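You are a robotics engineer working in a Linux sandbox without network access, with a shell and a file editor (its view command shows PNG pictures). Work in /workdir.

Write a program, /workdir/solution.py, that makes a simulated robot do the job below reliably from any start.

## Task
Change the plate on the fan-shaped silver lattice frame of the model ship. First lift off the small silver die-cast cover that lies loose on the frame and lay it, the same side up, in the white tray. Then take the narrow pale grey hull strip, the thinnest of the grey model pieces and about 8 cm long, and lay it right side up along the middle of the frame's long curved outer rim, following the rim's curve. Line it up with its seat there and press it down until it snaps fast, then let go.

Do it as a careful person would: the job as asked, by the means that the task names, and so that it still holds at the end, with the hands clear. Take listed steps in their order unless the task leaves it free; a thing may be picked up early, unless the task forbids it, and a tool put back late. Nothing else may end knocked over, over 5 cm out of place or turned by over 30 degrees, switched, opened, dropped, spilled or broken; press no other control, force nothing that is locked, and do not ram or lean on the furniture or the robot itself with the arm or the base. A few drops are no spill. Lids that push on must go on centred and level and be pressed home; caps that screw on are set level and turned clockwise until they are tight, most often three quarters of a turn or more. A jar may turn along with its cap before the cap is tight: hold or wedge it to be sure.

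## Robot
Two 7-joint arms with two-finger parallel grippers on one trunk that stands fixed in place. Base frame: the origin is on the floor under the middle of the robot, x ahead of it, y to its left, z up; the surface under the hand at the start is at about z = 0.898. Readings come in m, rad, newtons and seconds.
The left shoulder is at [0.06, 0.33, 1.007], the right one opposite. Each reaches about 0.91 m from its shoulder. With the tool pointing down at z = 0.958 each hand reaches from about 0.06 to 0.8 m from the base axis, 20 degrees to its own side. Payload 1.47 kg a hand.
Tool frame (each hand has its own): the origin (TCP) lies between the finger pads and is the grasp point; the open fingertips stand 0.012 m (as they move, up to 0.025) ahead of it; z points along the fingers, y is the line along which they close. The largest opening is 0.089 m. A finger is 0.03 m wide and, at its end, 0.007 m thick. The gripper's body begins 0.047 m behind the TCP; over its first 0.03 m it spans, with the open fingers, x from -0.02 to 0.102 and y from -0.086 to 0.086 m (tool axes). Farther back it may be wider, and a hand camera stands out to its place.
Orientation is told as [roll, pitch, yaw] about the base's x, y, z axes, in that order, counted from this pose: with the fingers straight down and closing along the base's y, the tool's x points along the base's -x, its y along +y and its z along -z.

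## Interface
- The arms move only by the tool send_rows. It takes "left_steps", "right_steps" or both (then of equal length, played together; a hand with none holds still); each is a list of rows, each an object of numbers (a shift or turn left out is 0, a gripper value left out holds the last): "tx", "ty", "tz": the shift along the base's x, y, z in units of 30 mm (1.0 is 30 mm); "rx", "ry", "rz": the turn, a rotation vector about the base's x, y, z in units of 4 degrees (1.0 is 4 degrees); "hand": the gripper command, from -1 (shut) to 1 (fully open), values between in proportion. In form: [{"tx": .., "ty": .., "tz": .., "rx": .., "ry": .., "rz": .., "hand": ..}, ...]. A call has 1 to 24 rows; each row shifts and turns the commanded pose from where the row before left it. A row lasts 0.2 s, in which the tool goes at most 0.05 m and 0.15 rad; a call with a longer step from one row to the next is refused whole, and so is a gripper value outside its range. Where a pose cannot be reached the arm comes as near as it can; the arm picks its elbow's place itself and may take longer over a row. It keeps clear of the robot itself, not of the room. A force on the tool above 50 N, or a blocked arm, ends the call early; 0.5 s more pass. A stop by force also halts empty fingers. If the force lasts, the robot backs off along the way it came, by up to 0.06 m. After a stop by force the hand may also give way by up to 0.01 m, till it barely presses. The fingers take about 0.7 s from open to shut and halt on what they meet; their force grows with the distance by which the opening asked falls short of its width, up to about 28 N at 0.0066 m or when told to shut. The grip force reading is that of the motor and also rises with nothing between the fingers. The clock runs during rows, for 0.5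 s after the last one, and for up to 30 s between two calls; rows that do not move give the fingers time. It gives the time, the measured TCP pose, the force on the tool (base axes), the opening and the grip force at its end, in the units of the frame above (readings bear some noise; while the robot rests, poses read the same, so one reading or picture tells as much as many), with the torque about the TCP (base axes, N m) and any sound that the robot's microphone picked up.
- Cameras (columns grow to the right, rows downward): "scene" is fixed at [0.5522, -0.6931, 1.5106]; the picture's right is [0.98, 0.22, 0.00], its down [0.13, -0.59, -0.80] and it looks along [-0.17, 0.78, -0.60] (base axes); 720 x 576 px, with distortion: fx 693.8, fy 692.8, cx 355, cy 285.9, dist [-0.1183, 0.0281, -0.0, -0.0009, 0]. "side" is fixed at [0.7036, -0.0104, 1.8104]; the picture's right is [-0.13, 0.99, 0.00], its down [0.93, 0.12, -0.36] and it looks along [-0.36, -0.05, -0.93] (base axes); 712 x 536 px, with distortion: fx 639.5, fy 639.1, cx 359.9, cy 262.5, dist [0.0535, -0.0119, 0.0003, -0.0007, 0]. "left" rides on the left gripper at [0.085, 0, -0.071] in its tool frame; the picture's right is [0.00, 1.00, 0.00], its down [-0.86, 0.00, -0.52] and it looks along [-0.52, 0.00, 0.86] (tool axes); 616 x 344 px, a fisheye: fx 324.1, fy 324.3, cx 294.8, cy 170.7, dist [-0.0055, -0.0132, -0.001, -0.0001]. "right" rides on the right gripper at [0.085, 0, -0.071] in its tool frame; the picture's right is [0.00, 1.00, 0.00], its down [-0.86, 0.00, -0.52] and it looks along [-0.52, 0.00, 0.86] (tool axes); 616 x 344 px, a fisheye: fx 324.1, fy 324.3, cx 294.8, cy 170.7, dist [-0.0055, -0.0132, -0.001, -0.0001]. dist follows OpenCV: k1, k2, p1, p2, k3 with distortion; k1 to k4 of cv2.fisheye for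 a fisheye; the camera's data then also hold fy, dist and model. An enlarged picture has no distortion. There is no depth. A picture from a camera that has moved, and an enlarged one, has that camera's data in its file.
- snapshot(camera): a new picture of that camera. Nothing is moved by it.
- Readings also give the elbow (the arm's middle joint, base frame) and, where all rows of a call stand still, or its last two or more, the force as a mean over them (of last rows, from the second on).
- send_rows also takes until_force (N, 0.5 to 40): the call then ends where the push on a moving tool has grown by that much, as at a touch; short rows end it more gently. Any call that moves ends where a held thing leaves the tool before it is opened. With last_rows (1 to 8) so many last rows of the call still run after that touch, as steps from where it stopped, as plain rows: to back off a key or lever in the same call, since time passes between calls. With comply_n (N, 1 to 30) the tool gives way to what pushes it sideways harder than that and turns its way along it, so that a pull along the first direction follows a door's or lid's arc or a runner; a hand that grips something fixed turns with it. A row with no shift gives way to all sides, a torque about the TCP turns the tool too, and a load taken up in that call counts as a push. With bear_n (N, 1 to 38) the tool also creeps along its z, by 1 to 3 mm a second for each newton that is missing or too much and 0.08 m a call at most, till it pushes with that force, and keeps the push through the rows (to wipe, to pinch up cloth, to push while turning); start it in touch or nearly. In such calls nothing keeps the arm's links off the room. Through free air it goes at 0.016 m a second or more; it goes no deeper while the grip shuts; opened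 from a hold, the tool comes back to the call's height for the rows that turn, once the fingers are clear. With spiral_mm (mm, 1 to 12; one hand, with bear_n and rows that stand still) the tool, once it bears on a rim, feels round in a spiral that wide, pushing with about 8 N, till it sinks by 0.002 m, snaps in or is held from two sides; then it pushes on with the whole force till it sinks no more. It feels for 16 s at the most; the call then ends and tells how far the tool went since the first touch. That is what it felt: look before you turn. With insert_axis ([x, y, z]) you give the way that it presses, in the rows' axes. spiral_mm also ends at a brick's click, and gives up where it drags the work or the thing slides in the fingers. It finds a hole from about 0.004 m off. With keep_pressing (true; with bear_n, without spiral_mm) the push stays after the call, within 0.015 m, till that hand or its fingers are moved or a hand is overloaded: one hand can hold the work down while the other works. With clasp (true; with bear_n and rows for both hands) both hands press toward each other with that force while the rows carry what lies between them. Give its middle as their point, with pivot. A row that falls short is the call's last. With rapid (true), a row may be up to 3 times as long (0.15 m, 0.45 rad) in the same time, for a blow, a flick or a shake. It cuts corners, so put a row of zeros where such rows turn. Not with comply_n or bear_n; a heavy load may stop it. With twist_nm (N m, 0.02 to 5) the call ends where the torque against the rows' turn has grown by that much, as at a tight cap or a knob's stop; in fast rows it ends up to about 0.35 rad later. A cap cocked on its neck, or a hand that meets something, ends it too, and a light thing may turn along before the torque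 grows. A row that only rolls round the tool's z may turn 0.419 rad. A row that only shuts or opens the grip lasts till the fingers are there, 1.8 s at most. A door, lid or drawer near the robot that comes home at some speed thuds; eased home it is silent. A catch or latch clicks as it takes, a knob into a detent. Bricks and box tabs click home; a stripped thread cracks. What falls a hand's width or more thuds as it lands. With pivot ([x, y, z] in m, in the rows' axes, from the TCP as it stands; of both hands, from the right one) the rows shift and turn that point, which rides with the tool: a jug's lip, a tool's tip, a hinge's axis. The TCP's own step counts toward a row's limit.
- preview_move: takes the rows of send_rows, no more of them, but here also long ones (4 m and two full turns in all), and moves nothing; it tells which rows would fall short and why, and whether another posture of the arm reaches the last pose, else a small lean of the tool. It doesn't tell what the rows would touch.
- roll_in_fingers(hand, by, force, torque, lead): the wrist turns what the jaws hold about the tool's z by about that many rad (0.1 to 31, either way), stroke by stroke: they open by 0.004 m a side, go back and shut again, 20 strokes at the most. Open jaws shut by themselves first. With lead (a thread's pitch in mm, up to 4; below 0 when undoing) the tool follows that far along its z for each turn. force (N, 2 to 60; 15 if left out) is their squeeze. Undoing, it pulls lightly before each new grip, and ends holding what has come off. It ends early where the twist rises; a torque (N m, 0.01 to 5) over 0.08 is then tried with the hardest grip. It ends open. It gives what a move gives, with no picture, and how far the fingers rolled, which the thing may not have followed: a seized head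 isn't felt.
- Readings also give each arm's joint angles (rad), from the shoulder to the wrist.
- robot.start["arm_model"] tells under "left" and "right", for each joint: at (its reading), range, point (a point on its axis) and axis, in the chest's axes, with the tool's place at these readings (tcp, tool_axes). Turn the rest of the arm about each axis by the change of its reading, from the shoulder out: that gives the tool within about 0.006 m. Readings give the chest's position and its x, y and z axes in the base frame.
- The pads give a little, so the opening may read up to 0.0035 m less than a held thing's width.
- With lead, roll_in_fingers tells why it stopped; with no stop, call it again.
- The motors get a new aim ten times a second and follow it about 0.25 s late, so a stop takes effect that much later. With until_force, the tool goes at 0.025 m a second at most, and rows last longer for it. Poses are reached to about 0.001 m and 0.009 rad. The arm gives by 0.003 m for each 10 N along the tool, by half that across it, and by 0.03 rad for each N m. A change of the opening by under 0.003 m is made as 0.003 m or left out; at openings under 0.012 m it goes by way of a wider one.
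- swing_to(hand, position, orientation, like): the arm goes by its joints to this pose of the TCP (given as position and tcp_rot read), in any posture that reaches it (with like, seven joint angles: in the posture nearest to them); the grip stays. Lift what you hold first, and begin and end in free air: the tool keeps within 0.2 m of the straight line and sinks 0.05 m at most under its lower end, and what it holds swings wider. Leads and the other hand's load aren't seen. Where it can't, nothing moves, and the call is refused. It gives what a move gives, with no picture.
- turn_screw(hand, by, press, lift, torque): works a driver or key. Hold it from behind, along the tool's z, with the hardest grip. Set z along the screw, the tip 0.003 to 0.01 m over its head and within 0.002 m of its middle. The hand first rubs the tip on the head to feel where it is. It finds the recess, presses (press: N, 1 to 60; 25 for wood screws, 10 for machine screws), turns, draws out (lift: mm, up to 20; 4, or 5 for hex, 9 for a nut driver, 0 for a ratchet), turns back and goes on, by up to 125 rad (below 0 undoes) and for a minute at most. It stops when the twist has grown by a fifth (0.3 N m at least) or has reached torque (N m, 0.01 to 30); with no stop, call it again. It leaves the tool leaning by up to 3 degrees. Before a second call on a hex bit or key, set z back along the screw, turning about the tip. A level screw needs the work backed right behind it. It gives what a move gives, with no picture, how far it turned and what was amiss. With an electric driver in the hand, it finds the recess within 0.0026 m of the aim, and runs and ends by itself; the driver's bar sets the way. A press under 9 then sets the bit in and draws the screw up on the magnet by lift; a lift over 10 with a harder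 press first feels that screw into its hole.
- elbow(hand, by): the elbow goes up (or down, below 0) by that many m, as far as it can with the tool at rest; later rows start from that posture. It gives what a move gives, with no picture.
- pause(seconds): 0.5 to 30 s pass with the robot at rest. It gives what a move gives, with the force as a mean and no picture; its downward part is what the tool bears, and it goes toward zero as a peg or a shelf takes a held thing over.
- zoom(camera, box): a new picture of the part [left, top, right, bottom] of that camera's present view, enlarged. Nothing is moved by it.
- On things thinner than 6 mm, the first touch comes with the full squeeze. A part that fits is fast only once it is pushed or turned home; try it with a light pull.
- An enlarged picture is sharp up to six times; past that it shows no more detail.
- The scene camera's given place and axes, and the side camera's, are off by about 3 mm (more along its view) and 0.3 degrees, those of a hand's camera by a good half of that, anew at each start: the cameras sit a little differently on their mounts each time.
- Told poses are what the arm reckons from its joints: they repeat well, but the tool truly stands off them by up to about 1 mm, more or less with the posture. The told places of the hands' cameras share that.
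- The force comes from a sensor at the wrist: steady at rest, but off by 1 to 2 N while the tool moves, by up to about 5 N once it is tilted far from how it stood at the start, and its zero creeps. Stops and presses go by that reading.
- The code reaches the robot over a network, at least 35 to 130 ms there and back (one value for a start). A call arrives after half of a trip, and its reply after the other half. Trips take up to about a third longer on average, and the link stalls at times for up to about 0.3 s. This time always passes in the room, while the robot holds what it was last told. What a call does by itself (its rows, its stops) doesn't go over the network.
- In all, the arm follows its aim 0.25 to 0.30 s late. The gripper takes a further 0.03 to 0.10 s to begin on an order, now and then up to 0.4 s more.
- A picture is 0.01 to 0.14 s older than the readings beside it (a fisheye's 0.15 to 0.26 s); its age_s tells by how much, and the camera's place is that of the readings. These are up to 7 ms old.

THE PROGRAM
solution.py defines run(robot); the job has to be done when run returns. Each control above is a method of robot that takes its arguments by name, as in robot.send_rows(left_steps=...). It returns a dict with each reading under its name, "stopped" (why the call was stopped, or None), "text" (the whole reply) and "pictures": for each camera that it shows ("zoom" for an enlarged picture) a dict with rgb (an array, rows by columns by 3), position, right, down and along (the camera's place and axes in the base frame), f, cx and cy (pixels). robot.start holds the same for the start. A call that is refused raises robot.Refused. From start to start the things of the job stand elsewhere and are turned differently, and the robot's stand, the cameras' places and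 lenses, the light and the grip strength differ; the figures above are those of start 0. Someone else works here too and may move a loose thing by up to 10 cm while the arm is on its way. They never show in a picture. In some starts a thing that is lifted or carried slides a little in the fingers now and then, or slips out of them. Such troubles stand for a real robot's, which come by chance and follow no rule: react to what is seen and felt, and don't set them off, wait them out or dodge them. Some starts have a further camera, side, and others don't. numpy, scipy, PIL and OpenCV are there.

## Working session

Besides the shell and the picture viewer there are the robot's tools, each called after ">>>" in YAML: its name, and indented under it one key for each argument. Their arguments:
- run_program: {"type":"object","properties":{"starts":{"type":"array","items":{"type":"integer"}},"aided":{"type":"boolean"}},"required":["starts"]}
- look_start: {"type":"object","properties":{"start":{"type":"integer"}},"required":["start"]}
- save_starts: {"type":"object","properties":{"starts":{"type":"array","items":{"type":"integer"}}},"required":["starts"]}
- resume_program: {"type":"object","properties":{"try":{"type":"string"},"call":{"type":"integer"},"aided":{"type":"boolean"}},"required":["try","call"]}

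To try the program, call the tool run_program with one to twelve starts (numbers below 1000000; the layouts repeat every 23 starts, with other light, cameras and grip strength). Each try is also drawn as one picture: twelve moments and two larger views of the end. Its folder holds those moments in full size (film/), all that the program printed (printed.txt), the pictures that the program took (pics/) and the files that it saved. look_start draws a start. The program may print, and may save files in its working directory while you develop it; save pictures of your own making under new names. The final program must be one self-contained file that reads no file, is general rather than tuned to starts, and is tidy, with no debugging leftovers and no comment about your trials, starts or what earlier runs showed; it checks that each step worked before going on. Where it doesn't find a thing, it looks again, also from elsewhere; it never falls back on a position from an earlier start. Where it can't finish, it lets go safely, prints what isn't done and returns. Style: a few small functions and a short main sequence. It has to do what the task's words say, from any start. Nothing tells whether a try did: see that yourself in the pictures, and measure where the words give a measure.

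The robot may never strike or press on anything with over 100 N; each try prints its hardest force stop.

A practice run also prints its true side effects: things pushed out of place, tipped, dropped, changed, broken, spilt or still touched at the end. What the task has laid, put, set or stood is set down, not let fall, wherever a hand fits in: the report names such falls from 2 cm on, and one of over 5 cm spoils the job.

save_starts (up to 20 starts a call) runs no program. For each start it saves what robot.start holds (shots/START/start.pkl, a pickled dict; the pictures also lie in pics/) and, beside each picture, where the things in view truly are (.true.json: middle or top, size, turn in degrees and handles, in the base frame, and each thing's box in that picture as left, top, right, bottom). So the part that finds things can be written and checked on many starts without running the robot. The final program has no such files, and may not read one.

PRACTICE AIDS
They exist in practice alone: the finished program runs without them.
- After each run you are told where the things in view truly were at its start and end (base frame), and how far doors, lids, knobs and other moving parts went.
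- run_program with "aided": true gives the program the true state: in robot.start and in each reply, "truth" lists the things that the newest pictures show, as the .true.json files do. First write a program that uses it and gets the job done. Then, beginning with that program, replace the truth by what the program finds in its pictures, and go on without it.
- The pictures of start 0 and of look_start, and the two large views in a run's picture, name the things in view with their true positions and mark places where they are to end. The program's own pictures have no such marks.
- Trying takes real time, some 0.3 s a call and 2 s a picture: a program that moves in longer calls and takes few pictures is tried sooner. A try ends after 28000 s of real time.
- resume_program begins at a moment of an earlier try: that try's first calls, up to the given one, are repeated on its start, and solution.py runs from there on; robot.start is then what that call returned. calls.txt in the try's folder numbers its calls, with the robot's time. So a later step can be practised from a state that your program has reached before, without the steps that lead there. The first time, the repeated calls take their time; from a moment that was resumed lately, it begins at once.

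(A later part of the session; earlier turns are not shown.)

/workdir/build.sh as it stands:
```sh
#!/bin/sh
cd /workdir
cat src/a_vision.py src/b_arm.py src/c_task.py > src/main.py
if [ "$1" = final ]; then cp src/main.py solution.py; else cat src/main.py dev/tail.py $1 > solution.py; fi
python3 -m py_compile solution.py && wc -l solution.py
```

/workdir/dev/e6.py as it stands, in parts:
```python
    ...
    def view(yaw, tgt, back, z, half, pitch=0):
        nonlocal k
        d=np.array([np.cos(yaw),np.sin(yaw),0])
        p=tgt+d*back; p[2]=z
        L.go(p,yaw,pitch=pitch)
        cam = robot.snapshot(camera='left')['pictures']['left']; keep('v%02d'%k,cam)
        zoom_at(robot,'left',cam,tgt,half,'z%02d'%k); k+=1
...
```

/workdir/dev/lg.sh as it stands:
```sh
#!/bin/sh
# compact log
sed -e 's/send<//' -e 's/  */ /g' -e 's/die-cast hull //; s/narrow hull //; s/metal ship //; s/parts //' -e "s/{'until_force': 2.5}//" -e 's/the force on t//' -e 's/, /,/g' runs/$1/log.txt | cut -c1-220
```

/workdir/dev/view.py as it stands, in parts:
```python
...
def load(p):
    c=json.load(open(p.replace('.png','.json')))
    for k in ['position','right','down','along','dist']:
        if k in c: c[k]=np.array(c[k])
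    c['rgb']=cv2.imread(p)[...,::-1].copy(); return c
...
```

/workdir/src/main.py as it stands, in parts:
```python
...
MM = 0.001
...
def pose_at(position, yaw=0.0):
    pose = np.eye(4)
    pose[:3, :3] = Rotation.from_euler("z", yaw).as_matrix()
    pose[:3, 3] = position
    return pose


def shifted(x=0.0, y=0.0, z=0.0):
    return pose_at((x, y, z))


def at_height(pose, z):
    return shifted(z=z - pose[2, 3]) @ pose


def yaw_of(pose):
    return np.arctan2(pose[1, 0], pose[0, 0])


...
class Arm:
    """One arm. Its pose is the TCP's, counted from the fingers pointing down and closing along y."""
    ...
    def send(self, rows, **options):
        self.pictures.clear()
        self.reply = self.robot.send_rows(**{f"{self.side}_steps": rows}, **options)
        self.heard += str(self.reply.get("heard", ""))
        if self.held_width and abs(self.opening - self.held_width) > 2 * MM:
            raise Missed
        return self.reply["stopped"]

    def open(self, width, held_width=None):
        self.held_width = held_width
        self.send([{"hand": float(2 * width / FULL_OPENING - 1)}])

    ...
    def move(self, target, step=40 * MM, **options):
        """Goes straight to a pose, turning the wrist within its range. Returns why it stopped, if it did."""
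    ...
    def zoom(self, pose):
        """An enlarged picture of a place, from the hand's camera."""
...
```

```bash
cd /workdir && python3 - <<'E'
import pickle,numpy as np
np.set_printoptions(precision=2,suppress=True)
o=pickle.load(open('runs/020_start1/prec.pkl','rb'))
last=None
for n,d,g in o:
    if n!=last: print(n); last=n
    print('   ',d,g-d)
E
grep -n "" runs/020_start1/calls.txt | sed -n 10,26p | cut -c1-150
```

```text
zero
    [ 0. -0.  0.  0.] [0.2 0.3 0.  0. ]
    [-0.  0. -0. -0.] [-0.1  0.   0.   0. ]
    [ 0. -0.  0.  0.] [0. 0. 0. 0.]
    [-0.  0. -0. -0.] [0. 0. 0. 0.]
    [ 0.  0.  0. -0.] [0. 0. 0. 0.]
    [-0. -0. -0.  0.] [0. 0. 0. 0.]
    [-0. -0.  0.  0.] [0. 0. 0. 0.]
    [ 0.  0. -0. -0.] [0. 0. 0. 0.]
plain.3
    [-0.7  -0.07  0.   -0.15] [0.7  0.07 0.   0.15]
    [ 0.7   0.07 -0.    0.15] [-0.7  -0.07  0.   -0.15]
    [-0.22 -0.16  0.   -0.04] [0.22 0.16 0.   0.04]
    [ 0.22  0.16 -0.    0.04] [-0.22 -0.16  0.   -0.04]
    [ 0.12  0.31  0.   -0.02] [-0.12 -0.31  0.    0.02]
    [-0.12 -0.31 -0.    0.02] [ 0.12  0.31  0.   -0.02]
    [ 0.41 -0.2   0.    0.04] [ 0.29 -0.2   1.4  -0.04]
    [-0.41  0.2  -0.   -0.04] [-0.49  0.1  -0.3   0.04]
plain1
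    [ 0.9   0.09  0.   -0.3 ] [ 0.2  -0.49 -0.1   0.3 ]
    [-0.9  -0.09 -0.    0.3 ] [-0.1   0.59 -0.3  -0.3 ]
    [-0.92 -0.46  0.    0.09] [ 0.32 -0.44  0.6  -0.09]
    [ 0.92  0.46 -0.   -0.09] [-0.42  0.34 -0.4   0.09]
    [-1.01 -0.21  0.   -0.06] [0.91 0.01 0.1  0.06]
    [ 1.01  0.21 -0.    0.06] [-1.01 -0.21  0.   -0.06]
    [0.54 0.21 0.   0.14] [ 0.46 -0.51  0.1  -0.14]
    [-0.54 -0.21 -0.   -0.14] [0.54 0.31 0.   0.14]
force.3
    [-0.2  -0.04  0.    0.09] [-0.9   0.44 -0.1  -0.09]
    [ 0.2   0.04 -0.   -0.09] [-0.2  -0.14  0.1   0.09]
    [ 0.45 -0.38  0.    0.18] [ 0.65  0.08  0.   -0.18]
    [-0.45  0.38 -0.   -0.18] [-0.75 -0.08 -0.2   0.18]
    [0.4  0.23 0.   0.03] [ 0.9  -0.03  0.3  -0.03]
    [-0.4  -0.23 -0.   -0.03] [ 0.4   0.13 -0.2   0.03]
    [-0.09  0.44  0.    0.24] [-1.41  0.06  0.    0.28]
    [ 0.09 -0.44 -0.   -0.24] [ 1.01 -0.26 -0.1  -0.22]
force1
    [1.8  1.32 0.   0.14] [ 0.3   0.48  0.   -0.14]
    [-1.8  -1.32 -0.   -0.14] [-0.4  -0.58 -0.1   0.14]
    [-1.21 -0.    0.    0.26] [0.11 0.4  0.   0.2 ]
    [ 1.21  0.   -0.   -0.26] [-0.11 -0.2   0.2  -0.2 ]
    [-1.29  0.4   0.    0.17] [-0.01  0.1  -0.5  -0.17]
    [ 1.29 -0.4  -0.   -0.17] [-0.19 -0.2   0.2   0.17]
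    [ 0.7  -1.18  0.   -0.26] [-0.3  -0.02 -0.3   0.26]
    [-0.7   1.18 -0.    0.26] [ 0.3   0.02  0.2  -0.26]
rows4
    [-0.44 -1.17  0.    0.7 ] [ 0.04  0.17 -0.3  -0.24]
    [ 0.44  1.17 -0.   -0.7 ] [-0.04 -0.07  0.2   0.12]
    [-0.5   0.33  0.   -0.1 ] [ 0.5  -0.43  0.    0.1 ]
    [ 0.5  -0.33 -0.    0.1 ] [-0.5   0.33  0.   -0.1 ]
    [1.58 1.32 0.   0.25] [-0.18 -0.02 -0.4   0.26]
    [-1.58 -1.32 -0.   -0.25] [0.08 0.12 0.3  0.25]
    [-2.2   0.05  0.    0.27] [-0.2  -0.05 -0.2  -0.27]
    [ 2.2  -0.05 -0.   -0.27] [0.6  0.15 0.4  0.27]
pad
    [ 1.   -0.62  0.    0.73] [-0.1   0.32 -0.1  -0.27]
    [-1.    0.62 -0.   -0.73] [-0.2   0.08  0.1   0.04]
    [-1.32 -0.66  0.    0.37] [ 0.02  0.16 -0.1  -0.37]
    [ 1.32  0.66 -0.   -0.37] [ 0.38 -0.36 -0.1   0.37]
    [0.05 2.   0.   0.08] [-0.55 -0.5   0.2  -0.08]
    [-0.05 -2.   -0.   -0.08] [ 0.55  0.5  -0.2   0.08]
    [-0.63 -0.38  0.   -0.44] [-0.67 -0.02  0.1  -0.08]
    [ 0.63  0.38 -0.    0.44] [ 0.67  0.12 -0.2   0.08]
force3
    [-3.83  1.89  0.    0.7 ] [ 0.13 -0.49  1.   -0.24]
    [ 3.83 -1.89 -0.   -0.7 ] [-0.63  0.69 -1.2   0.24]
    [ 3.88 -2.26  0.    2.03] [ 0.22 -1.04  0.2  -0.31]
    [-3.88  2.26 -0.   -2.03] [0.38 0.64 0.3  0.31]
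    [-0.86  4.72  0.   -0.52] [-0.84 -0.12  0.3   0.  ]
    [ 0.86 -4.72 -0.    0.52] [ 0.84 -0.28 -0.5  -0.  ]
    [-2.21  0.75  0.    1.24] [ 0.21  0.05  0.7  -0.15]
    [ 2.21 -0.75 -0.   -1.24] [-1.21  0.45 -0.6   0.15]
comply
    [ 0.16 -0.59  0.   -0.54] [ 0.94 -0.11  0.    0.08]
    [-0.16  0.59 -0.    0.54] [-0.74  0.01 -0.4  -0.08]
    [-1.4  0.5  0.   0.4] [ 0.5  0.1  0.3 -0.4]
    [ 1.4 -0.5 -0.  -0.4] [-0.2 -0.3  0.2  0.4]
    [-0.16 -1.07  0.    0.35] [-0.24  0.27 -0.1  -0.35]
    [ 0.16  1.07 -0.   -0.35] [ 0.44 -0.17 -0.2   0.35]
    [-1.28 -0.71  0.    0.25] [-0.22  0.41  0.   -0.25]
    [ 1.28  0.71 -0.   -0.25] [ 0.02 -0.51  0.1   0.25]
10:10 23.7 s send_rows
11:11 27.1 s send_rows
12:12 27.2 s snapshot
13:13 27.4 s zoom
14:14 28.7 s send_rows
15:15 29.5 s send_rows
16:16 30.3 s send_rows
17:17 31.2 s send_rows
18:18 32.0 s send_rows
19:19 32.8 s send_rows
20:20 33.6 s send_rows
21:21 34.4 s send_rows
22:22 35.3 s send_rows
23:23 36.1 s send_rows
24:24 36.9 s send_rows
25:25 37.7 s send_rows
26:26 38.5 s send_rows
```

```bash
cd /workdir && cat > dev/x_prec2.py <<'E'

def _run(robot):
    arm=Arm.__new__(Arm); arm.robot=robot; arm.side='left'; arm.pictures={}; arm.reply=robot.start; arm.heard=''; arm.held_width=None; arm.mid_yaw=2.4
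    out=[]
    def step(name,**row):
        arm.send([row])
        out.append((name,row,arm.pose,arm.reply['left_joint angles']))
    step('z0')
    for key,size,n in (('tx',0.2/30,14),('ty',0.2/30,14),('rz',0.1/4,14),('tz',0.2/30,14)):
        for k in range(n): step(key,**{key:size})
        for k in range(n): step(key,**{key:-size})
    import pickle; pickle.dump(out,open('prec.pkl','wb'))
E
./build.sh dev/x_prec2.py
```

```text
683 solution.py
```

>>> resume_program:
  try: "020_start1"
  call: 14

```text
start 1: the program ran to its end; ended at 122 s after 113 calls; force stops 0; side effects: spine strip is still touched; picture: runs/021_start1/film.png
truly, at the start (base frame, m): die-cast hull cover middle [0.513, -0.051, 0.912], turned -90.0 degrees; parts tray top [0.72, 0.0, 0.903], turned -90.0 degrees; metal ship frame middle [0.482, -0.05, 0.903], turned -90.0 degrees; narrow hull strip middle [0.449, 0.198, 0.899], turned -90.0 degrees; starboard frame screw middle [0.401, -0.094, 0.913], turned to -0.0 degrees (shut 0.0, open 3240.0); phone middle [0.695, 0.293, 0.906], turned -96.0 degrees; tweezers middle [0.696, 0.13, 0.905], turned -21.0 degrees; tweezers leg middle [0.691, 0.138, 0.905], turned to -0.0 degrees (shut 0.0, open 5.0); strip of black tape middle [0.649, -0.161, 0.9], turned -90.0 degrees; cable clip middle [0.657, 0.405, 0.906], turned -62.0 degrees; remote number 9 key middle [0.751, 0.21, 0.917], slid to -0.0 (shut 0.0, open 0.001); remote number 8 key middle [0.754, 0.22, 0.917], slid to -0.0 (shut 0.0, open 0.001); remote number 7 key middle [0.757, 0.231, 0.917], slid to -0.0 (shut 0.0, open 0.001); remote number 6 key middle [0.761, 0.207, 0.917], slid to -0.0 (shut 0.0, open 0.001); remote number 5 key middle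 [0.764, 0.217, 0.917], slid to -0.0 (shut 0.0, open 0.001); remote number 4 key middle [0.767, 0.227, 0.917], slid to -0.0 (shut 0.0, open 0.001)
truly, at the end (base frame, m): die-cast hull cover middle [0.504, -0.07, 0.912], turned -101.0 degrees; parts tray top [0.72, 0.0, 0.903], turned -90.0 degrees; metal ship frame middle [0.482, -0.05, 0.903], turned -90.0 degrees; narrow hull strip middle [0.568, -0.052, 0.918], turned -90.0 degrees; strip of black tape middle [0.649, -0.161, 0.9], turned -90.0 degrees; parts tray middle [0.72, 0.0, 0.91], turned -90.0 degrees; starboard frame screw middle [0.401, -0.094, 0.913], turned to 0.0 degrees (shut 0.0, open 3240.0); nipper handle middle [0.711, -0.177, 0.904], turned to -0.0 degrees (shut 0.0, open 16.0); tweezers middle [0.696, 0.13, 0.905], turned -21.0 degrees; tweezers leg middle [0.691, 0.138, 0.905], turned to -0.0 degrees (shut 0.0, open 5.0); sprue nippers middle [0.757, -0.18, 0.904], turned -106.0 degrees; large deck panel middle [0.815, -0.134, 0.905], turned -18.0 degrees; computer mouse middle [0.711, -0.287, 0.918], turned -78.0 degrees; measuring cup middle [0.764, 0.16, 0.916], turned -90.0 degrees; wooden stick middle [0.773, 0.177, 0.911], turned 141.0 degrees; long screwdriver middle [0.743, 0.196, 0.904], turned 156.0 degrees
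truly, parts that move: starboard frame screw turns from 0 (shut) to 3240 (open) degrees: -0 at the start, -0 to -0 on the way, 0 at the end; tweezers leg turns from 0 (shut) to 5 (open) degrees: -0 at the start, -0 to -0 on the way, -0 at the end; remote number 9 key slides from 0 (shut) to 1 (open) mm: -0 at the start, -0 to -0 on the way, -0 at the end; remote number 8 key slides from 0 (shut) to 1 (open) mm: -0 at the start, -0 to -0 on the way, -0 at the end; remote number 7 key slides from 0 (shut) to 1 (open) mm: -0 at the start, -0 to -0 on the way, -0 at the end; remote number 6 key slides from 0 (shut) to 1 (open) mm: -0 at the start, -0 to -0 on the way, -0 at the end; remote number 5 key slides from 0 (shut) to 1 (open) mm: -0 at the start, -0 to -0 on the way, -0 at the end; remote number 4 key slides from 0 (shut) to 1 (open) mm: -0 at the start, -0 to -0 on the way, -0 at the end
slips 0
```

```bash
cd /workdir && python3 - <<'E'
exec(open('dev/view.py').read())
import pickle
np.set_printoptions(precision=1,suppress=True,linewidth=200)
o=pickle.load(open('runs/021_start1/prec.pkl','rb'))
p0=o[0][2]; j0=np.array(o[0][3]); c=dict(tx=0,ty=0,tz=0,rz=0); last=None
for n,row,p,j in o[1:]:
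    c[n]+=row[n]*(4 if n=='rz' else 30)
    v=np.r_[(p[:3,3]-p0[:3,3])*1000,np.degrees(yaw_of(p)-yaw_of(p0))]
    dj=np.round((np.array(j)-j0)*1000).astype(int)
    if last is None or (dj!=last).any(): print(n,'%.1f'%c[n],v,dj)
    last=dj
E
```

```text
tx 0.2 [-0.1  0.   0.   0. ] [0 0 0 0 0 0 0]
tx 0.4 [ 1.  -0.5  1.1  0. ] [ -5   4   2 -10   0   5   2]
tx 0.6 [ 0.8 -0.4  0.2  0. ] [-5  4  2 -7  0  3  0]
tx 1.6 [2.2 0.1 0.2 0. ] [ -9   7   2 -14   2   5   0]
tx 1.8 [2.3 0.1 0.3 0. ] [ -9   7   2 -12   2   5   0]
tx 2.6 [ 2.9 -0.2  0.2  0. ] [-12  11   4 -19   2   7   0]
tx 2.2 [2.5 0.2 0.4 0. ] [ -9   7   4 -12   0   3   0]
tx 2.0 [2.5 0.  0.4 0. ] [-10   7   4 -16   0   5   0]
tx 1.8 [2.6 0.  0.5 0. ] [-10   7   4 -14   0   5   0]
tx 1.2 [1.5 0.5 0.6 0. ] [-7  4  2 -7 -2  3  0]
tx 1.0 [1.5 0.6 0.5 0. ] [-7  4  2 -9  0  3  0]
tx 0.8 [ 1.  -0.5  0.7  0. ] [-5  4  4 -9  0  3  2]
tx 0.6 [ 1.  -0.4  0.5  0. ] [-7  4  4 -9  0  3  2]
tx 0.2 [ 0.1 -0.2  0.2  0. ] [-2  0  2 -2 -2  0  2]
tx 0.0 [ 0.1 -0.2  0.3  0. ] [-3  0  2 -3 -2  2  2]
ty 0.6 [0.4 0.7 0.4 0. ] [-3  0  2 -2 -4  0  0]
ty 1.6 [0.9 1.6 0.4 0. ] [-5 -1  2  0 -4 -2 -2]
ty 1.8 [0.9 1.5 0.4 0. ] [-5 -1  2  0 -4  0 -2]
ty 2.0 [ 0.2  2.  -0.1 -0. ] [-3 -3  2  5 -4 -2 -2]
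ty 2.2 [-0.1  2.1  0.2  0. ] [-2 -5  2  7 -5 -4 -2]
ty 2.6 [0.4 3.1 0.2 0. ] [-2 -7  2  9 -5 -4 -3]
ty 2.2 [-0.2  1.8  0.   0. ] [-2 -5  2  7 -5 -4  0]
ty 1.6 [-0.1  1.9  0.   0. ] [-2 -5  2  7 -5 -4 -2]
ty 1.4 [-0.1  2.  -0.1  0. ] [-2 -5  2  7 -5 -4  0]
ty 1.2 [0.4 0.6 0.3 0. ] [-5 -1  4 -2 -4  0  2]
ty 1.0 [0.3 0.7 0.1 0. ] [-5 -1  4  0 -4  0  2]
ty 0.0 [-0.1 -0.3  0.2  0. ] [-3  0  6 -3 -4  0  2]
rz 0.1 [0.1 0.  0.3 0. ] [-5  0  6 -3 -4  0  2]
rz 0.2 [-0.1 -0.4  0.5  0.5] [ 0  2  2 -7 -9  2 16]
rz 0.3 [ 0.1 -0.1  0.2  0.5] [ 0  4  2 -7 -9  2 16]
rz 0.8 [ 0.1 -0.1  0.3  1. ] [ 0  4  0 -7 -9  3 25]
rz 0.9 [ 0.1 -0.1  0.3  1. ] [ 0  4  0 -7 -9  3 23]
rz 1.3 [ 0.1 -0.1  0.3  1.5] [ 0  4 -1 -7 -7  3 31]
rz 1.0 [ 0.2 -0.1  0.3  1. ] [ 0  4  0 -7 -9  2 23]
rz 0.9 [ 0.1 -0.1  0.4  1. ] [ 0  4  0 -7 -9  2 25]
rz 0.5 [ 0.2 -0.1  0.3  0.5] [ -2   2   4  -7 -11   2  16]
rz 0.4 [ 0.1 -0.1  0.4  0.5] [ -2   2   2  -7 -11   2  16]
rz 0.0 [ 0.2 -0.1  0.3  0. ] [ -2   2   6  -5 -12   2   7]
tz 0.8 [0.6 0.  1.7 0. ] [ -3   0   6  -9 -12   3   9]
tz 1.0 [ 0.4 -0.1  1.4  0. ] [ -2   0   6  -7 -12   3   9]
tz 1.6 [0.1 0.  2.4 0. ] [ -3   0   6  -9 -14   5   9]
tz 2.6 [0.1 0.3 3.3 0. ] [ -3   0   6 -12 -14   9   9]
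tz 2.2 [ 0.1 -0.4  2.3  0. ] [ -3   0   6  -9 -14   5   9]
tz 1.2 [0.2 0.1 1.3 0. ] [ -3   0   6  -7 -14   3   9]
tz 0.2 [0.2 0.  0.2 0. ] [ -3   0   7  -5 -14   0   9]
```

```bash
cd /workdir && cat > dev/x_map.py <<'E'

def _run(robot):
    arm=Arm.__new__(Arm); arm.robot=robot; arm.side='left'; arm.pictures={}; arm.reply=robot.start; arm.heard=''; arm.held_width=None; arm.mid_yaw=2.4
    out=[]
    import pickle
    base=pose_at((0.567,-0.0474,0.9355),np.radians(91.3))
    pts=[(x,y) for x in np.arange(-2.1,2.2,0.7) for y in np.arange(-2.1,2.2,0.7)]
    pts.sort(key=lambda p:-np.hypot(*p))
    for x,y in pts:
        arm.move(at_height(arm.pose,0.9358))
        arm.move(shifted(x*MM,y*MM)@base)
        arm.send([{'tz':-1/30}]*7,until_force=2.5)
        a=arm.pose; fa=arm.reply['left_contact_force']
        arm.send([{}]*3,bear_n=4)
        out.append((a,fa,arm.pose,arm.reply['left_contact_force'],arm.snapped))
        if arm.snapped: break
    pickle.dump(out,open('map.pkl','wb'))
    arm.move(at_height(arm.pose,0.9358))
    if not arm.snapped:
        arm.move(shifted(-0.027,0,0.007)@base)
        robot.zoom(camera='left',box=[157,171,417,301])
E
./build.sh dev/x_map.py; dev/lg.sh 020_start1 | sed -n '/^ *1[0-4] /p;/fit/p' | head -12
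```

```text
692 solution.py
 10 23.7 L move n=5 p=[447.5,201.2,941.6] rot=[-0.1,0.0,89.7] F=[0.0,0.2,-0.4] op=9.5 g=18 
 11 27.1 L move n=14 p=[540.5,-52.1,940.8] rot=[0.2,0.2,89.7] F=[0.2,-0.4,-0.1] op=9.5 g=19 
 12 snapshot {'camera': 'left'}
 fit frame (572.3 -53.2 908.5 | 0.00 0.00 -0.05) -> (571.3 -49.6 906.4 | 0.04 -0.15 -0.02) 0.56
 13 zoom {'camera': 'left','box': [157,168,417,298]}
 fit frame (571.3 -49.6 906.4 | 0.04 -0.15 -0.02) -> (570.0 -49.8 906.4 | 0.03 -0.15 0.09) 0.23
 fit strip (542.4 -51.8 917.9 | -0.12 0.27 -0.12) -> (541.1 -49.8 917.5 | -0.14 0.27 -1.23) 0.64
 14 28.7 L move n=3 p=[566.9,-50.3,940.7] rot=[0.1,0.2,90.9] F=[-0.1,-0.7,-0.1] op=9.5 g=18 
```

>>> resume_program:
  try: "020_start1"
  call: 14

```text
start 1: the program ran to its end; ended at 253 s after 199 calls; force stops 0; side effects: spine strip is still touched; picture: runs/022_start1/film.png
truly, at the start (base frame, m): die-cast hull cover middle [0.513, -0.051, 0.912], turned -90.0 degrees; parts tray top [0.72, 0.0, 0.903], turned -90.0 degrees; metal ship frame middle [0.482, -0.05, 0.903], turned -90.0 degrees; narrow hull strip middle [0.449, 0.198, 0.899], turned -90.0 degrees; starboard frame screw middle [0.401, -0.094, 0.913], turned to -0.0 degrees (shut 0.0, open 3240.0); phone middle [0.695, 0.293, 0.906], turned -96.0 degrees; tweezers middle [0.696, 0.13, 0.905], turned -21.0 degrees; tweezers leg middle [0.691, 0.138, 0.905], turned to -0.0 degrees (shut 0.0, open 5.0); strip of black tape middle [0.649, -0.161, 0.9], turned -90.0 degrees; cable clip middle [0.657, 0.405, 0.906], turned -62.0 degrees; remote number 9 key middle [0.751, 0.21, 0.917], slid to -0.0 (shut 0.0, open 0.001); remote number 8 key middle [0.754, 0.22, 0.917], slid to -0.0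 (shut 0.0, open 0.001); remote number 7 key middle [0.757, 0.231, 0.917], slid to -0.0 (shut 0.0, open 0.001); remote number 6 key middle [0.761, 0.207, 0.917], slid to -0.0 (shut 0.0, open 0.001); remote number 5 key middle [0.764, 0.217, 0.917], slid to -0.0 (shut 0.0, open 0.001); remote number 4 key middle [0.767, 0.227, 0.917], slid to -0.0 (shut 0.0, open 0.001)
truly, at the end (base frame, m): die-cast hull cover middle [0.499, -0.066, 0.912], turned -101.0 degrees; parts tray top [0.72, 0.0, 0.903], turned -90.0 degrees; metal ship frame middle [0.476, -0.047, 0.903], turned -89.0 degrees; narrow hull strip middle [0.54, -0.05, 0.919], turned -90.0 degrees; starboard frame screw middle [0.396, -0.092, 0.913], turned to 0.0 degrees (shut 0.0, open 3240.0); port frame screw middle [0.395, -0.004, 0.913], turned to 0.0 degrees (shut 0.0, open 3240.0); strip of black tape middle [0.649, -0.161, 0.9], turned -90.0 degrees; parts tray middle [0.72, 0.0, 0.91], turned -90.0 degrees; nipper handle middle [0.711, -0.177, 0.904], turned to -0.0 degrees (shut 0.0, open 16.0); tweezers middle [0.696, 0.13, 0.905], turned -21.0 degrees; tweezers leg middle [0.691, 0.138, 0.905], turned to -0.0 degrees (shut 0.0, open 5.0); sprue nippers middle [0.757, -0.18, 0.904], turned -106.0 degrees; large deck panel middle [0.815, -0.134, 0.905], turned -18.0 degrees; computer mouse middle [0.711, -0.287, 0.918], turned -78.0 degrees; measuring cup middle [0.764, 0.16, 0.916], turned -90.0 degrees; wooden stick middle [0.773, 0.177, 0.911], turned 141.0 degrees
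truly, parts that move: starboard frame screw turns from 0 (shut) to 3240 (open) degrees: -0 at the start, -0 to -0 on the way, 0 at the end; tweezers leg turns from 0 (shut) to 5 (open) degrees: -0 at the start, -0 to -0 on the way, -0 at the end; remote number 9 key slides from 0 (shut) to 1 (open) mm: -0 at the start, -0 to -0 on the way, -0 at the end; remote number 8 key slides from 0 (shut) to 1 (open) mm: -0 at the start, -0 to -0 on the way, -0 at the end; remote number 7 key slides from 0 (shut) to 1 (open) mm: -0 at the start, -0 to -0 on the way, -0 at the end; remote number 6 key slides from 0 (shut) to 1 (open) mm: -0 at the start, -0 to -0 on the way, -0 at the end; remote number 5 key slides from 0 (shut) to 1 (open) mm: -0 at the start, -0 to -0 on the way, -0 at the end; remote number 4 key slides from 0 (shut) to 1 (open) mm: -0 at the start, -0 to -0 on the way, -0 at the end
slips 0
```

```bash
cd /workdir && python3 - <<'E'
exec(open('dev/view.py').read())
import pickle
o=pickle.load(open('runs/022_start1/map.pkl','rb'))
for a,fa,b,fb,s in o:
    print('%.1f %.1f z %.1f yaw %.1f -> %.1f %.1f z %.1f'%(*(a[:3,3]*1000),np.degrees(yaw_of(a)),*(b[:3,3]*1000)),fb,s)
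E
dev/lg.sh 022_start1 | head -30
```

```text
565.4 -49.3 z 933.4 yaw 91.4 -> 565.3 -49.2 z 933.3 [0.4, -0.5, 4.0] False
565.0 -46.0 z 933.5 yaw 91.4 -> 565.2 -46.2 z 933.4 [0.5, -0.7, 4.9] False
568.3 -49.0 z 933.5 yaw 91.4 -> 568.3 -49.1 z 933.4 [-1.4, 0.4, 4.1] False
569.2 -45.4 z 933.4 yaw 91.4 -> 569.3 -45.6 z 933.2 [-0.9, -0.6, 4.5] False
565.2 -48.4 z 933.3 yaw 91.3 -> 565.2 -48.4 z 933.3 [-1.3, 0.8, 4.2] False
565.0 -46.0 z 933.5 yaw 91.3 -> 565.5 -46.2 z 933.6 [-0.2, -0.4, 4.0] False
565.0 -50.0 z 933.0 yaw 90.8 -> 565.2 -50.0 z 932.9 [-1.6, 0.8, 4.8] False
567.9 -49.1 z 933.5 yaw 91.3 -> 568.2 -49.3 z 933.4 [0.2, -0.2, 3.0] False
565.6 -44.9 z 933.3 yaw 91.3 -> 565.8 -45.0 z 933.1 [0.0, 0.3, 3.9] False
568.7 -45.5 z 933.2 yaw 91.8 -> 568.6 -45.3 z 933.0 [0.9, -0.5, 3.9] False
568.3 -49.0 z 933.2 yaw 91.2 -> 568.8 -49.0 z 933.0 [-1.4, 1.0, 5.6] False
568.8 -45.7 z 933.2 yaw 91.2 -> 569.0 -46.0 z 933.0 [-1.4, 0.4, 4.0] False
565.0 -47.9 z 933.2 yaw 91.2 -> 565.4 -48.1 z 933.1 [-0.1, -0.4, 3.8] False
564.9 -46.7 z 933.1 yaw 91.7 -> 564.4 -46.5 z 933.1 [-1.5, 0.9, 4.6] False
566.4 -49.5 z 933.1 yaw 91.2 -> 566.7 -49.6 z 933.0 [-1.9, 1.2, 6.2] False
567.6 -49.8 z 933.0 yaw 91.2 -> 567.6 -49.8 z 933.0 [-1.3, 0.9, 4.0] False
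566.1 -45.2 z 933.5 yaw 91.1 -> 566.5 -45.4 z 933.2 [0.0, 0.1, 4.4] False
567.8 -45.4 z 933.1 yaw 91.6 -> 567.9 -45.5 z 933.0 [-0.9, 0.5, 3.4] False
569.1 -48.5 z 933.1 yaw 91.1 -> 569.0 -48.4 z 933.0 [-0.2, 0.0, 3.9] False
569.2 -46.0 z 933.1 yaw 91.1 -> 569.6 -46.2 z 933.0 [-0.4, 0.0, 4.1] False
564.4 -49.0 z 933.2 yaw 91.6 -> 564.8 -49.2 z 933.1 [0.0, -0.1, 4.1] False
566.6 -48.8 z 933.1 yaw 91.1 -> 566.7 -49.0 z 933.0 [-1.2, 0.5, 4.5] False
567.5 -44.1 z 933.1 yaw 91.6 -> 567.4 -44.3 z 932.9 [-1.0, 0.1, 3.9] False
569.7 -47.5 z 933.1 yaw 91.1 -> 569.7 -47.6 z 933.0 [-1.6, 1.1, 4.1] False
565.4 -48.7 z 933.1 yaw 91.1 -> 565.7 -48.9 z 933.0 [0.1, 0.5, 4.0] False
565.0 -45.9 z 933.1 yaw 91.6 -> 565.2 -45.9 z 933.0 [-0.9, 1.0, 4.2] False
568.3 -49.4 z 933.1 yaw 91.1 -> 568.5 -49.6 z 933.0 [-0.5, 0.4, 4.1] False
568.4 -45.2 z 933.2 yaw 91.1 -> 568.4 -45.4 z 933.0 [-1.2, 0.6, 4.1] False
566.1 -48.0 z 933.3 yaw 91.6 -> 565.6 -47.7 z 933.1 [0.2, 0.3, 4.0] False
565.9 -49.1 z 932.9 yaw 91.1 -> 566.7 -49.4 z 932.6 [0.5, 0.2, 3.1] False
565.6 -47.0 z 934.8 yaw 91.1 -> 566.1 -47.0 z 933.0 [-1.1, 0.5, 4.4] False
566.1 -45.8 z 933.2 yaw 91.6 -> 566.3 -46.3 z 932.9 [-0.5, 0.6, 4.7] False
567.6 -48.5 z 933.2 yaw 91.1 -> 567.7 -48.4 z 933.0 [-1.3, 1.0, 4.2] False
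568.2 -48.6 z 933.1 yaw 91.1 -> 568.2 -48.8 z 932.9 [-1.7, 1.1, 5.3] False
568.1 -46.1 z 933.2 yaw 91.6 -> 568.3 -46.0 z 933.0 [-0.9, 0.7, 4.4] False
567.7 -46.7 z 933.0 yaw 91.1 -> 568.0 -46.9 z 932.8 [-0.2, 1.0, 4.4] False
565.8 -47.2 z 933.2 yaw 91.6 -> 566.2 -47.1 z 932.9 [0.4, 0.3, 4.2] False
566.8 -48.7 z 933.0 yaw 91.1 -> 566.8 -48.8 z 932.9 [-1.3, 0.5, 4.3] False
567.3 -46.1 z 933.2 yaw 91.6 -> 567.4 -46.3 z 933.0 [-1.4, 0.8, 4.6] False
567.8 -46.6 z 933.2 yaw 91.1 -> 567.9 -47.1 z 932.9 [-0.8, 1.1, 4.6] False
566.7 -48.6 z 933.1 yaw 91.1 -> 567.1 -48.7 z 933.0 [-0.3, 0.2, 4.3] False
566.1 -46.3 z 932.9 yaw 91.6 -> 566.3 -46.3 z 932.8 [-1.1, 0.6, 4.4] False
567.8 -48.2 z 933.2 yaw 91.1 -> 568.2 -48.4 z 932.9 [-0.3, 0.2, 4.3] False
567.7 -47.2 z 932.8 yaw 91.5 -> 568.0 -47.2 z 932.6 [-1.8, 1.1, 4.4] False
566.5 -47.4 z 932.9 yaw 91.0 -> 566.7 -47.7 z 932.8 [-0.1, 0.3, 4.3] False
566.8 -47.6 z 932.9 yaw 91.5 -> 567.2 -47.8 z 932.8 [-0.6, 0.5, 4.1] False
567.2 -46.8 z 933.0 yaw 91.5 -> 567.1 -46.8 z 932.9 [0.7, -0.3, 4.2] False
567.5 -47.1 z 933.1 yaw 91.0 -> 567.5 -47.1 z 933.0 [-1.2, 0.6, 4.5] False
567.2 -48.2 z 932.9 yaw 91.5 -> 567.4 -48.2 z 932.7 [-0.8, 1.3, 4.2] False
 1 29.5 L move n=1 p=[567.0,-50.1,936.5] rot=[0.1,0.2,90.9] F=[0.0,-0.6,-0.1] op=9.5 g=19 
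 2 30.3 L move n=1 p=[565.3,-49.2,935.4] rot=[-0.1,-0.3,91.4] F=[1.0,-0.3,-0.1] op=9.5 g=18 
 3 32.0 L _run n=7  p=[565.4,-49.3,933.4] rot=[-0.1,-0.3,91.4] F=[0.4,-0.4,0.6] op=9.5 g=19 STOP  
 4 33.2 L _run n=3 {'bear_n': 4} p=[565.3,-49.2,933.3] rot=[-0.2,-0.2,91.4] F=[0.4,-0.5,4.0] op=9.5 g=18 
 5 34.0 L move n=1 p=[565.3,-49.2,933.4] rot=[-0.1,-0.3,91.4] F=[0.7,-0.1,0.4] op=9.5 g=18 
 6 34.9 L move n=1 p=[564.7,-45.9,933.9] rot=[-0.1,-0.2,91.4] F=[0.5,-1.6,-0.2] op=9.5 g=18 
 7 36.3 L _run n=7  p=[565.0,-46.0,933.5] rot=[-0.1,-0.3,91.4] F=[-0.2,-0.8,0.6] op=9.5 g=18 STOP  
 8 37.5 L _run n=3 {'bear_n': 4} p=[565.2,-46.2,933.4] rot=[-0.3,-0.2,91.4] F=[0.5,-0.7,4.9] op=9.5 g=18 
 9 38.4 L move n=1 p=[565.1,-46.1,933.4] rot=[-0.3,-0.2,91.4] F=[-0.2,-0.3,1.9] op=9.5 g=18 
 10 39.2 L move n=1 p=[567.5,-48.1,933.6] rot=[0.6,0.0,91.4] F=[-2.1,0.8,0.5] op=9.5 g=18 
 11 40.6 L _run n=7  p=[568.3,-49.0,933.5] rot=[0.4,0.0,91.4] F=[-0.9,0.2,-0.2] op=9.5 g=18 STOP  
 12 41.8 L _run n=3 {'bear_n': 4} p=[568.3,-49.1,933.4] rot=[0.3,0.1,91.4] F=[-1.4,0.4,4.1] op=9.5 g=18 
 13 42.6 L move n=1 p=[568.2,-49.0,933.4] rot=[0.4,0.0,91.4] F=[-0.2,0.1,1.5] op=9.5 g=18 
 14 43.5 L move n=1 p=[569.2,-45.7,933.6] rot=[0.0,0.2,91.3] F=[-1.1,-1.5,-0.3] op=9.5 g=19 
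 15 45.0 L _run n=7  p=[569.2,-45.4,933.4] rot=[0.0,0.2,91.4] F=[-0.4,-1.2,0.8] op=9.5 g=18 STOP  
 16 46.2 L _run n=3 {'bear_n': 4} p=[569.3,-45.6,933.2] rot=[-0.1,0.3,91.4] F=[-0.9,-0.6,4.5] op=9.5 g=18 
 17 47.0 L move n=1 p=[569.2,-45.5,933.3] rot=[0.0,0.2,91.4] F=[-0.2,-0.4,0.8] op=9.5 g=18 
 18 47.9 L move n=1 p=[565.5,-48.1,935.3] rot=[-0.2,0.0,91.4] F=[1.0,0.6,-0.1] op=9.5 g=19 
 19 49.7 L _run n=7  p=[565.2,-48.4,933.3] rot=[-0.3,-0.2,91.3] F=[0.2,-0.4,0.5] op=9.5 g=19 STOP  
 20 50.9 L _run n=3 {'bear_n': 4} p=[565.2,-48.4,933.3] rot=[-0.4,-0.1,91.3] F=[-1.3,0.8,4.2] op=9.5 g=18 
 21 51.7 L move n=1 p=[565.2,-48.3,933.3] rot=[-0.3,-0.2,91.3] F=[-0.1,-0.1,0.2] op=9.5 g=18 
 22 52.6 L move n=1 p=[564.9,-46.1,935.3] rot=[-0.1,0.3,91.3] F=[0.1,-0.3,-0.4] op=9.5 g=18 
 23 53.9 L _run n=7  p=[565.0,-46.0,933.5] rot=[0.0,0.2,91.3] F=[0.3,-0.1,0.0] op=9.5 g=18 STOP  
 24 55.1 L _run n=3 {'bear_n': 4} p=[565.5,-46.2,933.6] rot=[-0.1,0.3,91.3] F=[-0.2,-0.4,4.0] op=9.5 g=19 
 25 55.9 L move n=1 p=[565.5,-46.1,933.6] rot=[0.0,0.2,91.3] F=[0.1,-0.3,2.0] op=9.5 g=18 
 26 56.8 L move n=1 p=[564.6,-50.1,933.8] rot=[0.0,0.1,90.8] F=[-0.1,-0.4,0.1] op=9.5 g=18 
 27 58.2 L _run n=7  p=[565.0,-50.0,933.0] rot=[0.0,0.2,90.8] F=[0.0,-0.2,0.6] op=9.5 g=18 STOP  
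 28 59.5 L _run n=3 {'bear_n': 4} p=[565.2,-50.0,932.9] rot=[-0.1,0.3,90.8] F=[-1.6,0.8,4.8] op=9.5 g=18 
 29 60.3 L move n=1 p=[565.2,-50.0,933.0] rot=[0.0,0.2,90.8] F=[0.0,-0.1,0.8] op=9.5 g=18 
 30 61.1 L move n=1 p=[567.8,-49.1,935.8] rot=[0.2,-0.5,91.3] F=[0.2,-0.5,0.0] op=9.5 g=18 
```

```bash
cd /workdir && cat > dev/x_map.py <<'E'

def _run(robot):
    arm=Arm.__new__(Arm); arm.robot=robot; arm.side='left'; arm.pictures={}; arm.reply=robot.start; arm.heard=''; arm.held_width=None; arm.mid_yaw=2.4
    arm.send([{}])
    out=[]
    import pickle
    base=pose_at((0.567,-0.0474,0.936),np.radians(91.4))
    arm.move(at_height(base,0.940))
    pts=[(x,y) for x in np.arange(-2.1,2.2,0.7) for y in np.arange(-2.1,2.2,0.7) if np.hypot(x,y)<2.3]
    pts.sort(key=lambda p:-np.hypot(*p))
    for k,(x,y) in enumerate(pts):
        arm.move(shifted(x*MM,y*MM)@base)
        arm.send([{'tz':-1/30}]*7,until_force=2.5)
        a=arm.pose; fa=arm.reply['left_contact_force']
        arm.send([{}]*3,bear_n=5)
        if k==0: open('reply.txt','w').write(str([k for k in arm.reply])+'\n'+arm.reply['text'])
        out.append((a,fa,arm.pose,arm.reply['left_contact_force'],arm.snapped))
        if arm.snapped: break
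        while arm.z<0.9352: arm.send([{'tz':float((0.9365-arm.z)/0.03)}])
    pickle.dump(out,open('map.pkl','wb'))
    if not arm.snapped:
        arm.move(shifted(-0.027,0,0.007)@base)
        robot.zoom(camera='left',box=[157,171,417,301])
E
./build.sh dev/x_map.py; sed -n 46,50p runs/019_start1/calls.txt
```

```text
694 solution.py
46 84.7 s send_rows
47 84.9 s snapshot
48 85.0 s zoom
49 86.5 s send_rows
50 87.3 s send_rows
```

>>> resume_program:
  try: "019_start1"
  call: 48

```text
start 1: the program ran to its end; ended at 293 s after 189 calls; force stops 0; side effects: spine strip is still touched; picture: runs/023_start1/film.png
truly, at the start (base frame, m): die-cast hull cover middle [0.513, -0.051, 0.912], turned -90.0 degrees; parts tray top [0.72, 0.0, 0.903], turned -90.0 degrees; metal ship frame middle [0.482, -0.05, 0.903], turned -90.0 degrees; narrow hull strip middle [0.449, 0.198, 0.899], turned -90.0 degrees; starboard frame screw middle [0.401, -0.094, 0.913], turned to -0.0 degrees (shut 0.0, open 3240.0); phone middle [0.695, 0.293, 0.906], turned -96.0 degrees; tweezers middle [0.696, 0.13, 0.905], turned -21.0 degrees; tweezers leg middle [0.691, 0.138, 0.905], turned to -0.0 degrees (shut 0.0, open 5.0); strip of black tape middle [0.649, -0.161, 0.9], turned -90.0 degrees; cable clip middle [0.657, 0.405, 0.906], turned -62.0 degrees; remote number 9 key middle [0.751, 0.21, 0.917], slid to -0.0 (shut 0.0, open 0.001); remote number 8 key middle [0.754, 0.22, 0.917], slid to -0.0 (shut 0.0, open 0.001); remote number 7 key middle [0.757, 0.231, 0.917], slid to -0.0 (shut 0.0, open 0.001); remote number 6 key middle [0.761, 0.207, 0.917], slid to -0.0 (shut 0.0, open 0.001); remote number 5 key middle [0.764, 0.217, 0.917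], slid to -0.0 (shut 0.0, open 0.001); remote number 4 key middle [0.767, 0.227, 0.917], slid to -0.0 (shut 0.0, open 0.001)
truly, at the end (base frame, m): die-cast hull cover middle [0.71, -0.003, 0.909], turned -92.0 degrees; parts tray top [0.72, 0.0, 0.903], turned -90.0 degrees; metal ship frame middle [0.481, -0.05, 0.903], turned -90.0 degrees; narrow hull strip middle [0.541, -0.05, 0.919], turned -89.0 degrees; starboard frame screw middle [0.401, -0.094, 0.913], turned to 0.0 degrees (shut 0.0, open 3240.0); strip of black tape middle [0.649, -0.161, 0.9], turned -90.0 degrees; parts tray middle [0.72, 0.0, 0.91], turned -90.0 degrees; nipper handle middle [0.711, -0.177, 0.904], turned to -0.0 degrees (shut 0.0, open 16.0); tweezers middle [0.696, 0.13, 0.905], turned -21.0 degrees; tweezers leg middle [0.691, 0.138, 0.905], turned to -0.0 degrees (shut 0.0, open 5.0); sprue nippers middle [0.757, -0.18, 0.904], turned -106.0 degrees; large deck panel middle [0.815, -0.134, 0.905], turned -18.0 degrees; computer mouse middle [0.711, -0.287, 0.918], turned -78.0 degrees; measuring cup middle [0.764, 0.16, 0.916], turned -90.0 degrees; wooden stick middle [0.773, 0.177, 0.911], turned 141.0 degrees; long screwdriver middle [0.743, 0.196, 0.904], turned 156.0 degrees
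truly, parts that move: starboard frame screw turns from 0 (shut) to 3240 (open) degrees: -0 at the start, -0 to -0 on the way, 0 at the end; tweezers leg turns from 0 (shut) to 5 (open) degrees: -0 at the start, -0 to -0 on the way, -0 at the end; remote number 9 key slides from 0 (shut) to 1 (open) mm: -0 at the start, -0 to -0 on the way, -0 at the end; remote number 8 key slides from 0 (shut) to 1 (open) mm: -0 at the start, -0 to -0 on the way, -0 at the end; remote number 7 key slides from 0 (shut) to 1 (open) mm: -0 at the start, -0 to -0 on the way, -0 at the end; remote number 6 key slides from 0 (shut) to 1 (open) mm: -0 at the start, -0 to -0 on the way, -0 at the end; remote number 5 key slides from 0 (shut) to 1 (open) mm: -0 at the start, -0 to -0 on the way, -0 at the end; remote number 4 key slides from 0 (shut) to 1 (open) mm: -0 at the start, -0 to -0 on the way, -0 at the end
slips 0
```

```bash
cd /workdir && cat runs/023_start1/reply.txt; python3 - <<'E'
exec(open('dev/view.py').read())
import pickle
o=pickle.load(open('runs/023_start1/map.pkl','rb'))
def tip(p): return (p@shifted(z=-0.0235))[:3,3]*1000
for a,fa,b,fb,s in o:
    print('%.1f %.1f z %.1f yaw %.1f -> %.1f %.1f z %.1f'%(*tip(a)[:2],a[2,3]*1000,np.degrees(yaw_of(a)),*tip(b)[:2],b[2,3]*1000),fb,s)
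E
grep TRUE runs/023_start1/log.txt | grep frame | head; ls runs/023_start1/pics
```

```text
['stopped', 'text', 'clock', 'left_position', 'left_tcp_rot', 'left_contact_force', 'left_mean force', 'left_ft_torque', 'left_opening', 'left_grip_force', 'left_joint angles', 'left_elbow', 'right_position', 'right_tcp_rot', 'right_contact_force', 'right_mean force', 'right_ft_torque', 'right_opening', 'right_grip_force', 'right_joint angles', 'right_elbow', "left joints allow a turn about the tool's z of", 'chest position', 'chest axes', 'pictures']
clock: 92.0
left_position: [0.566, -0.0472, 0.9332]
left_tcp_rot: [0.0, 0.002, 1.597]
left_contact_force: [-1.2, 0.2, 6.1]
left_mean force: [-0.84, 0.09, 4.23]
left_ft_torque: [0.09, 0.12, 0.01]
left_opening: 0.0095
left_grip_force: 18.0
left_joint angles: [1.267, 0.831, -1.019, 1.288, 0.696, 1.384, -1.262]
left_elbow: [0.1732, 0.119, 1.184]
right_position: [0.331, -0.448, 1.1675]
right_tcp_rot: [-0.005, -0.002, -0.002]
right_contact_force: [-0.2, -0.4, 0.0]
right_mean force: [-0.09, -0.38, -0.02]
right_ft_torque: [0.06, -0.01, 0.0]
right_opening: 0.0347
right_grip_force: 0.1
right_joint angles: [0.679, -0.763, -0.583, 1.932, -0.412, 1.857, -3.028]
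right_elbow: [-0.0548, -0.4602, 1.249]
left joints allow a turn about the tool's z of: [1.92, -4.363]
chest position: [-0.0, -0.0002, 1.007]
chest axes: [[1.0, 0.0, 0.0001], [0.0, 1.0, 0.0], [-0.0001, 0.0, 1.0]]565.6 -47.1 z 933.3 yaw 91.5 -> 566.0 -47.2 z 933.2 [-1.2, 0.2, 6.1] False
564.9 -46.9 z 933.3 yaw 91.0 -> 564.9 -46.9 z 933.2 [0.7, -0.3, 5.3] False
566.3 -49.4 z 933.2 yaw 91.6 -> 566.5 -49.5 z 933.1 [1.2, -0.9, 4.3] False
567.0 -49.7 z 933.2 yaw 91.5 -> 567.2 -49.7 z 933.2 [-2.0, 0.3, 5.9] False
566.8 -45.2 z 933.1 yaw 91.5 -> 567.2 -45.6 z 932.8 [0.5, -0.2, 5.9] False
568.2 -45.5 z 933.2 yaw 91.5 -> 568.5 -45.6 z 933.1 [-1.2, 0.8, 6.0] False
569.1 -48.1 z 933.1 yaw 91.0 -> 569.2 -48.1 z 933.1 [-1.7, 0.8, 6.1] False
568.6 -46.6 z 933.3 yaw 91.5 -> 569.3 -47.2 z 933.1 [-0.9, 0.5, 5.6] False
564.1 -47.4 z 933.2 yaw 91.4 -> 564.3 -47.4 z 933.1 [-2.0, 1.3, 6.0] False
567.1 -49.7 z 933.0 yaw 91.4 -> 567.2 -49.7 z 932.9 [-1.0, 1.3, 5.7] False
567.3 -45.1 z 933.3 yaw 91.4 -> 567.0 -45.1 z 933.2 [-0.4, 1.0, 4.7] False
569.5 -47.1 z 933.1 yaw 91.4 -> 569.7 -47.2 z 932.9 [-1.9, 0.9, 6.4] False
565.4 -48.8 z 933.1 yaw 91.4 -> 565.6 -48.9 z 933.1 [-2.2, 1.4, 5.7] False
565.4 -46.7 z 933.3 yaw 91.4 -> 565.5 -46.7 z 933.3 [-1.8, 1.0, 6.1] False
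568.1 -48.8 z 933.1 yaw 91.4 -> 568.5 -48.9 z 933.0 [-0.6, 0.3, 5.0] False
568.9 -45.5 z 933.1 yaw 91.4 -> 569.0 -45.6 z 933.0 [-1.6, 1.1, 5.9] False
565.5 -48.4 z 933.0 yaw 91.4 -> 565.6 -48.4 z 932.9 [-1.1, 1.0, 4.5] False
566.2 -48.9 z 933.2 yaw 91.4 -> 567.1 -49.1 z 932.8 [-0.9, 1.1, 5.7] False
565.4 -46.8 z 933.0 yaw 91.3 -> 565.5 -46.8 z 933.0 [-1.8, 1.8, 5.5] False
565.9 -46.0 z 933.2 yaw 91.4 -> 566.0 -46.0 z 933.2 [-1.8, 1.1, 5.8] False
567.6 -48.9 z 933.0 yaw 91.4 -> 567.7 -48.9 z 933.0 [-1.4, 1.2, 6.0] False
568.2 -48.9 z 933.0 yaw 91.4 -> 568.4 -48.9 z 933.0 [-1.6, 1.2, 6.1] False
568.4 -46.0 z 933.1 yaw 91.4 -> 568.4 -46.0 z 932.9 [0.5, 0.7, 4.9] False
568.1 -46.7 z 933.2 yaw 91.4 -> 568.6 -47.0 z 932.9 [-0.1, 0.5, 4.6] False
566.1 -47.2 z 932.9 yaw 91.4 -> 566.6 -47.4 z 932.8 [0.2, 0.4, 4.2] False
567.2 -48.8 z 933.2 yaw 91.4 -> 567.5 -48.9 z 933.1 [-1.0, 0.9, 4.6] False
566.7 -46.5 z 933.2 yaw 91.4 -> 567.2 -46.7 z 932.8 [-1.5, 1.3, 5.5] False
567.6 -47.0 z 933.1 yaw 91.8 -> 568.0 -47.2 z 932.9 [-2.2, 1.5, 6.0] False
566.3 -48.2 z 933.1 yaw 91.3 -> 566.9 -48.4 z 932.8 [-0.4, 0.4, 5.7] False
567.0 -47.3 z 933.1 yaw 91.3 -> 567.2 -47.4 z 932.8 [0.7, -0.1, 4.3] False
568.1 -48.6 z 933.0 yaw 91.3 -> 568.2 -48.7 z 932.8 [-0.4, 0.6, 5.4] False
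568.4 -46.7 z 933.1 yaw 91.8 -> 568.4 -46.6 z 932.9 [0.2, -0.1, 5.6] False
565.9 -47.4 z 933.1 yaw 91.3 -> 566.5 -47.4 z 932.9 [0.2, -0.2, 5.8] False
567.1 -48.8 z 933.2 yaw 91.3 -> 567.2 -48.8 z 933.0 [0.2, 0.0, 4.4] False
567.2 -46.4 z 933.1 yaw 91.3 -> 567.6 -47.0 z 932.9 [-0.5, -0.1, 5.7] False
568.2 -46.9 z 933.1 yaw 91.3 -> 568.3 -47.1 z 932.9 [-1.6, 1.1, 5.1] False
567.0 -47.9 z 933.0 yaw 91.3 -> 567.2 -48.2 z 932.9 [-0.4, 0.7, 4.4] False
061_zoom.json
061_zoom.png
272_zoom.json
272_zoom.png
```

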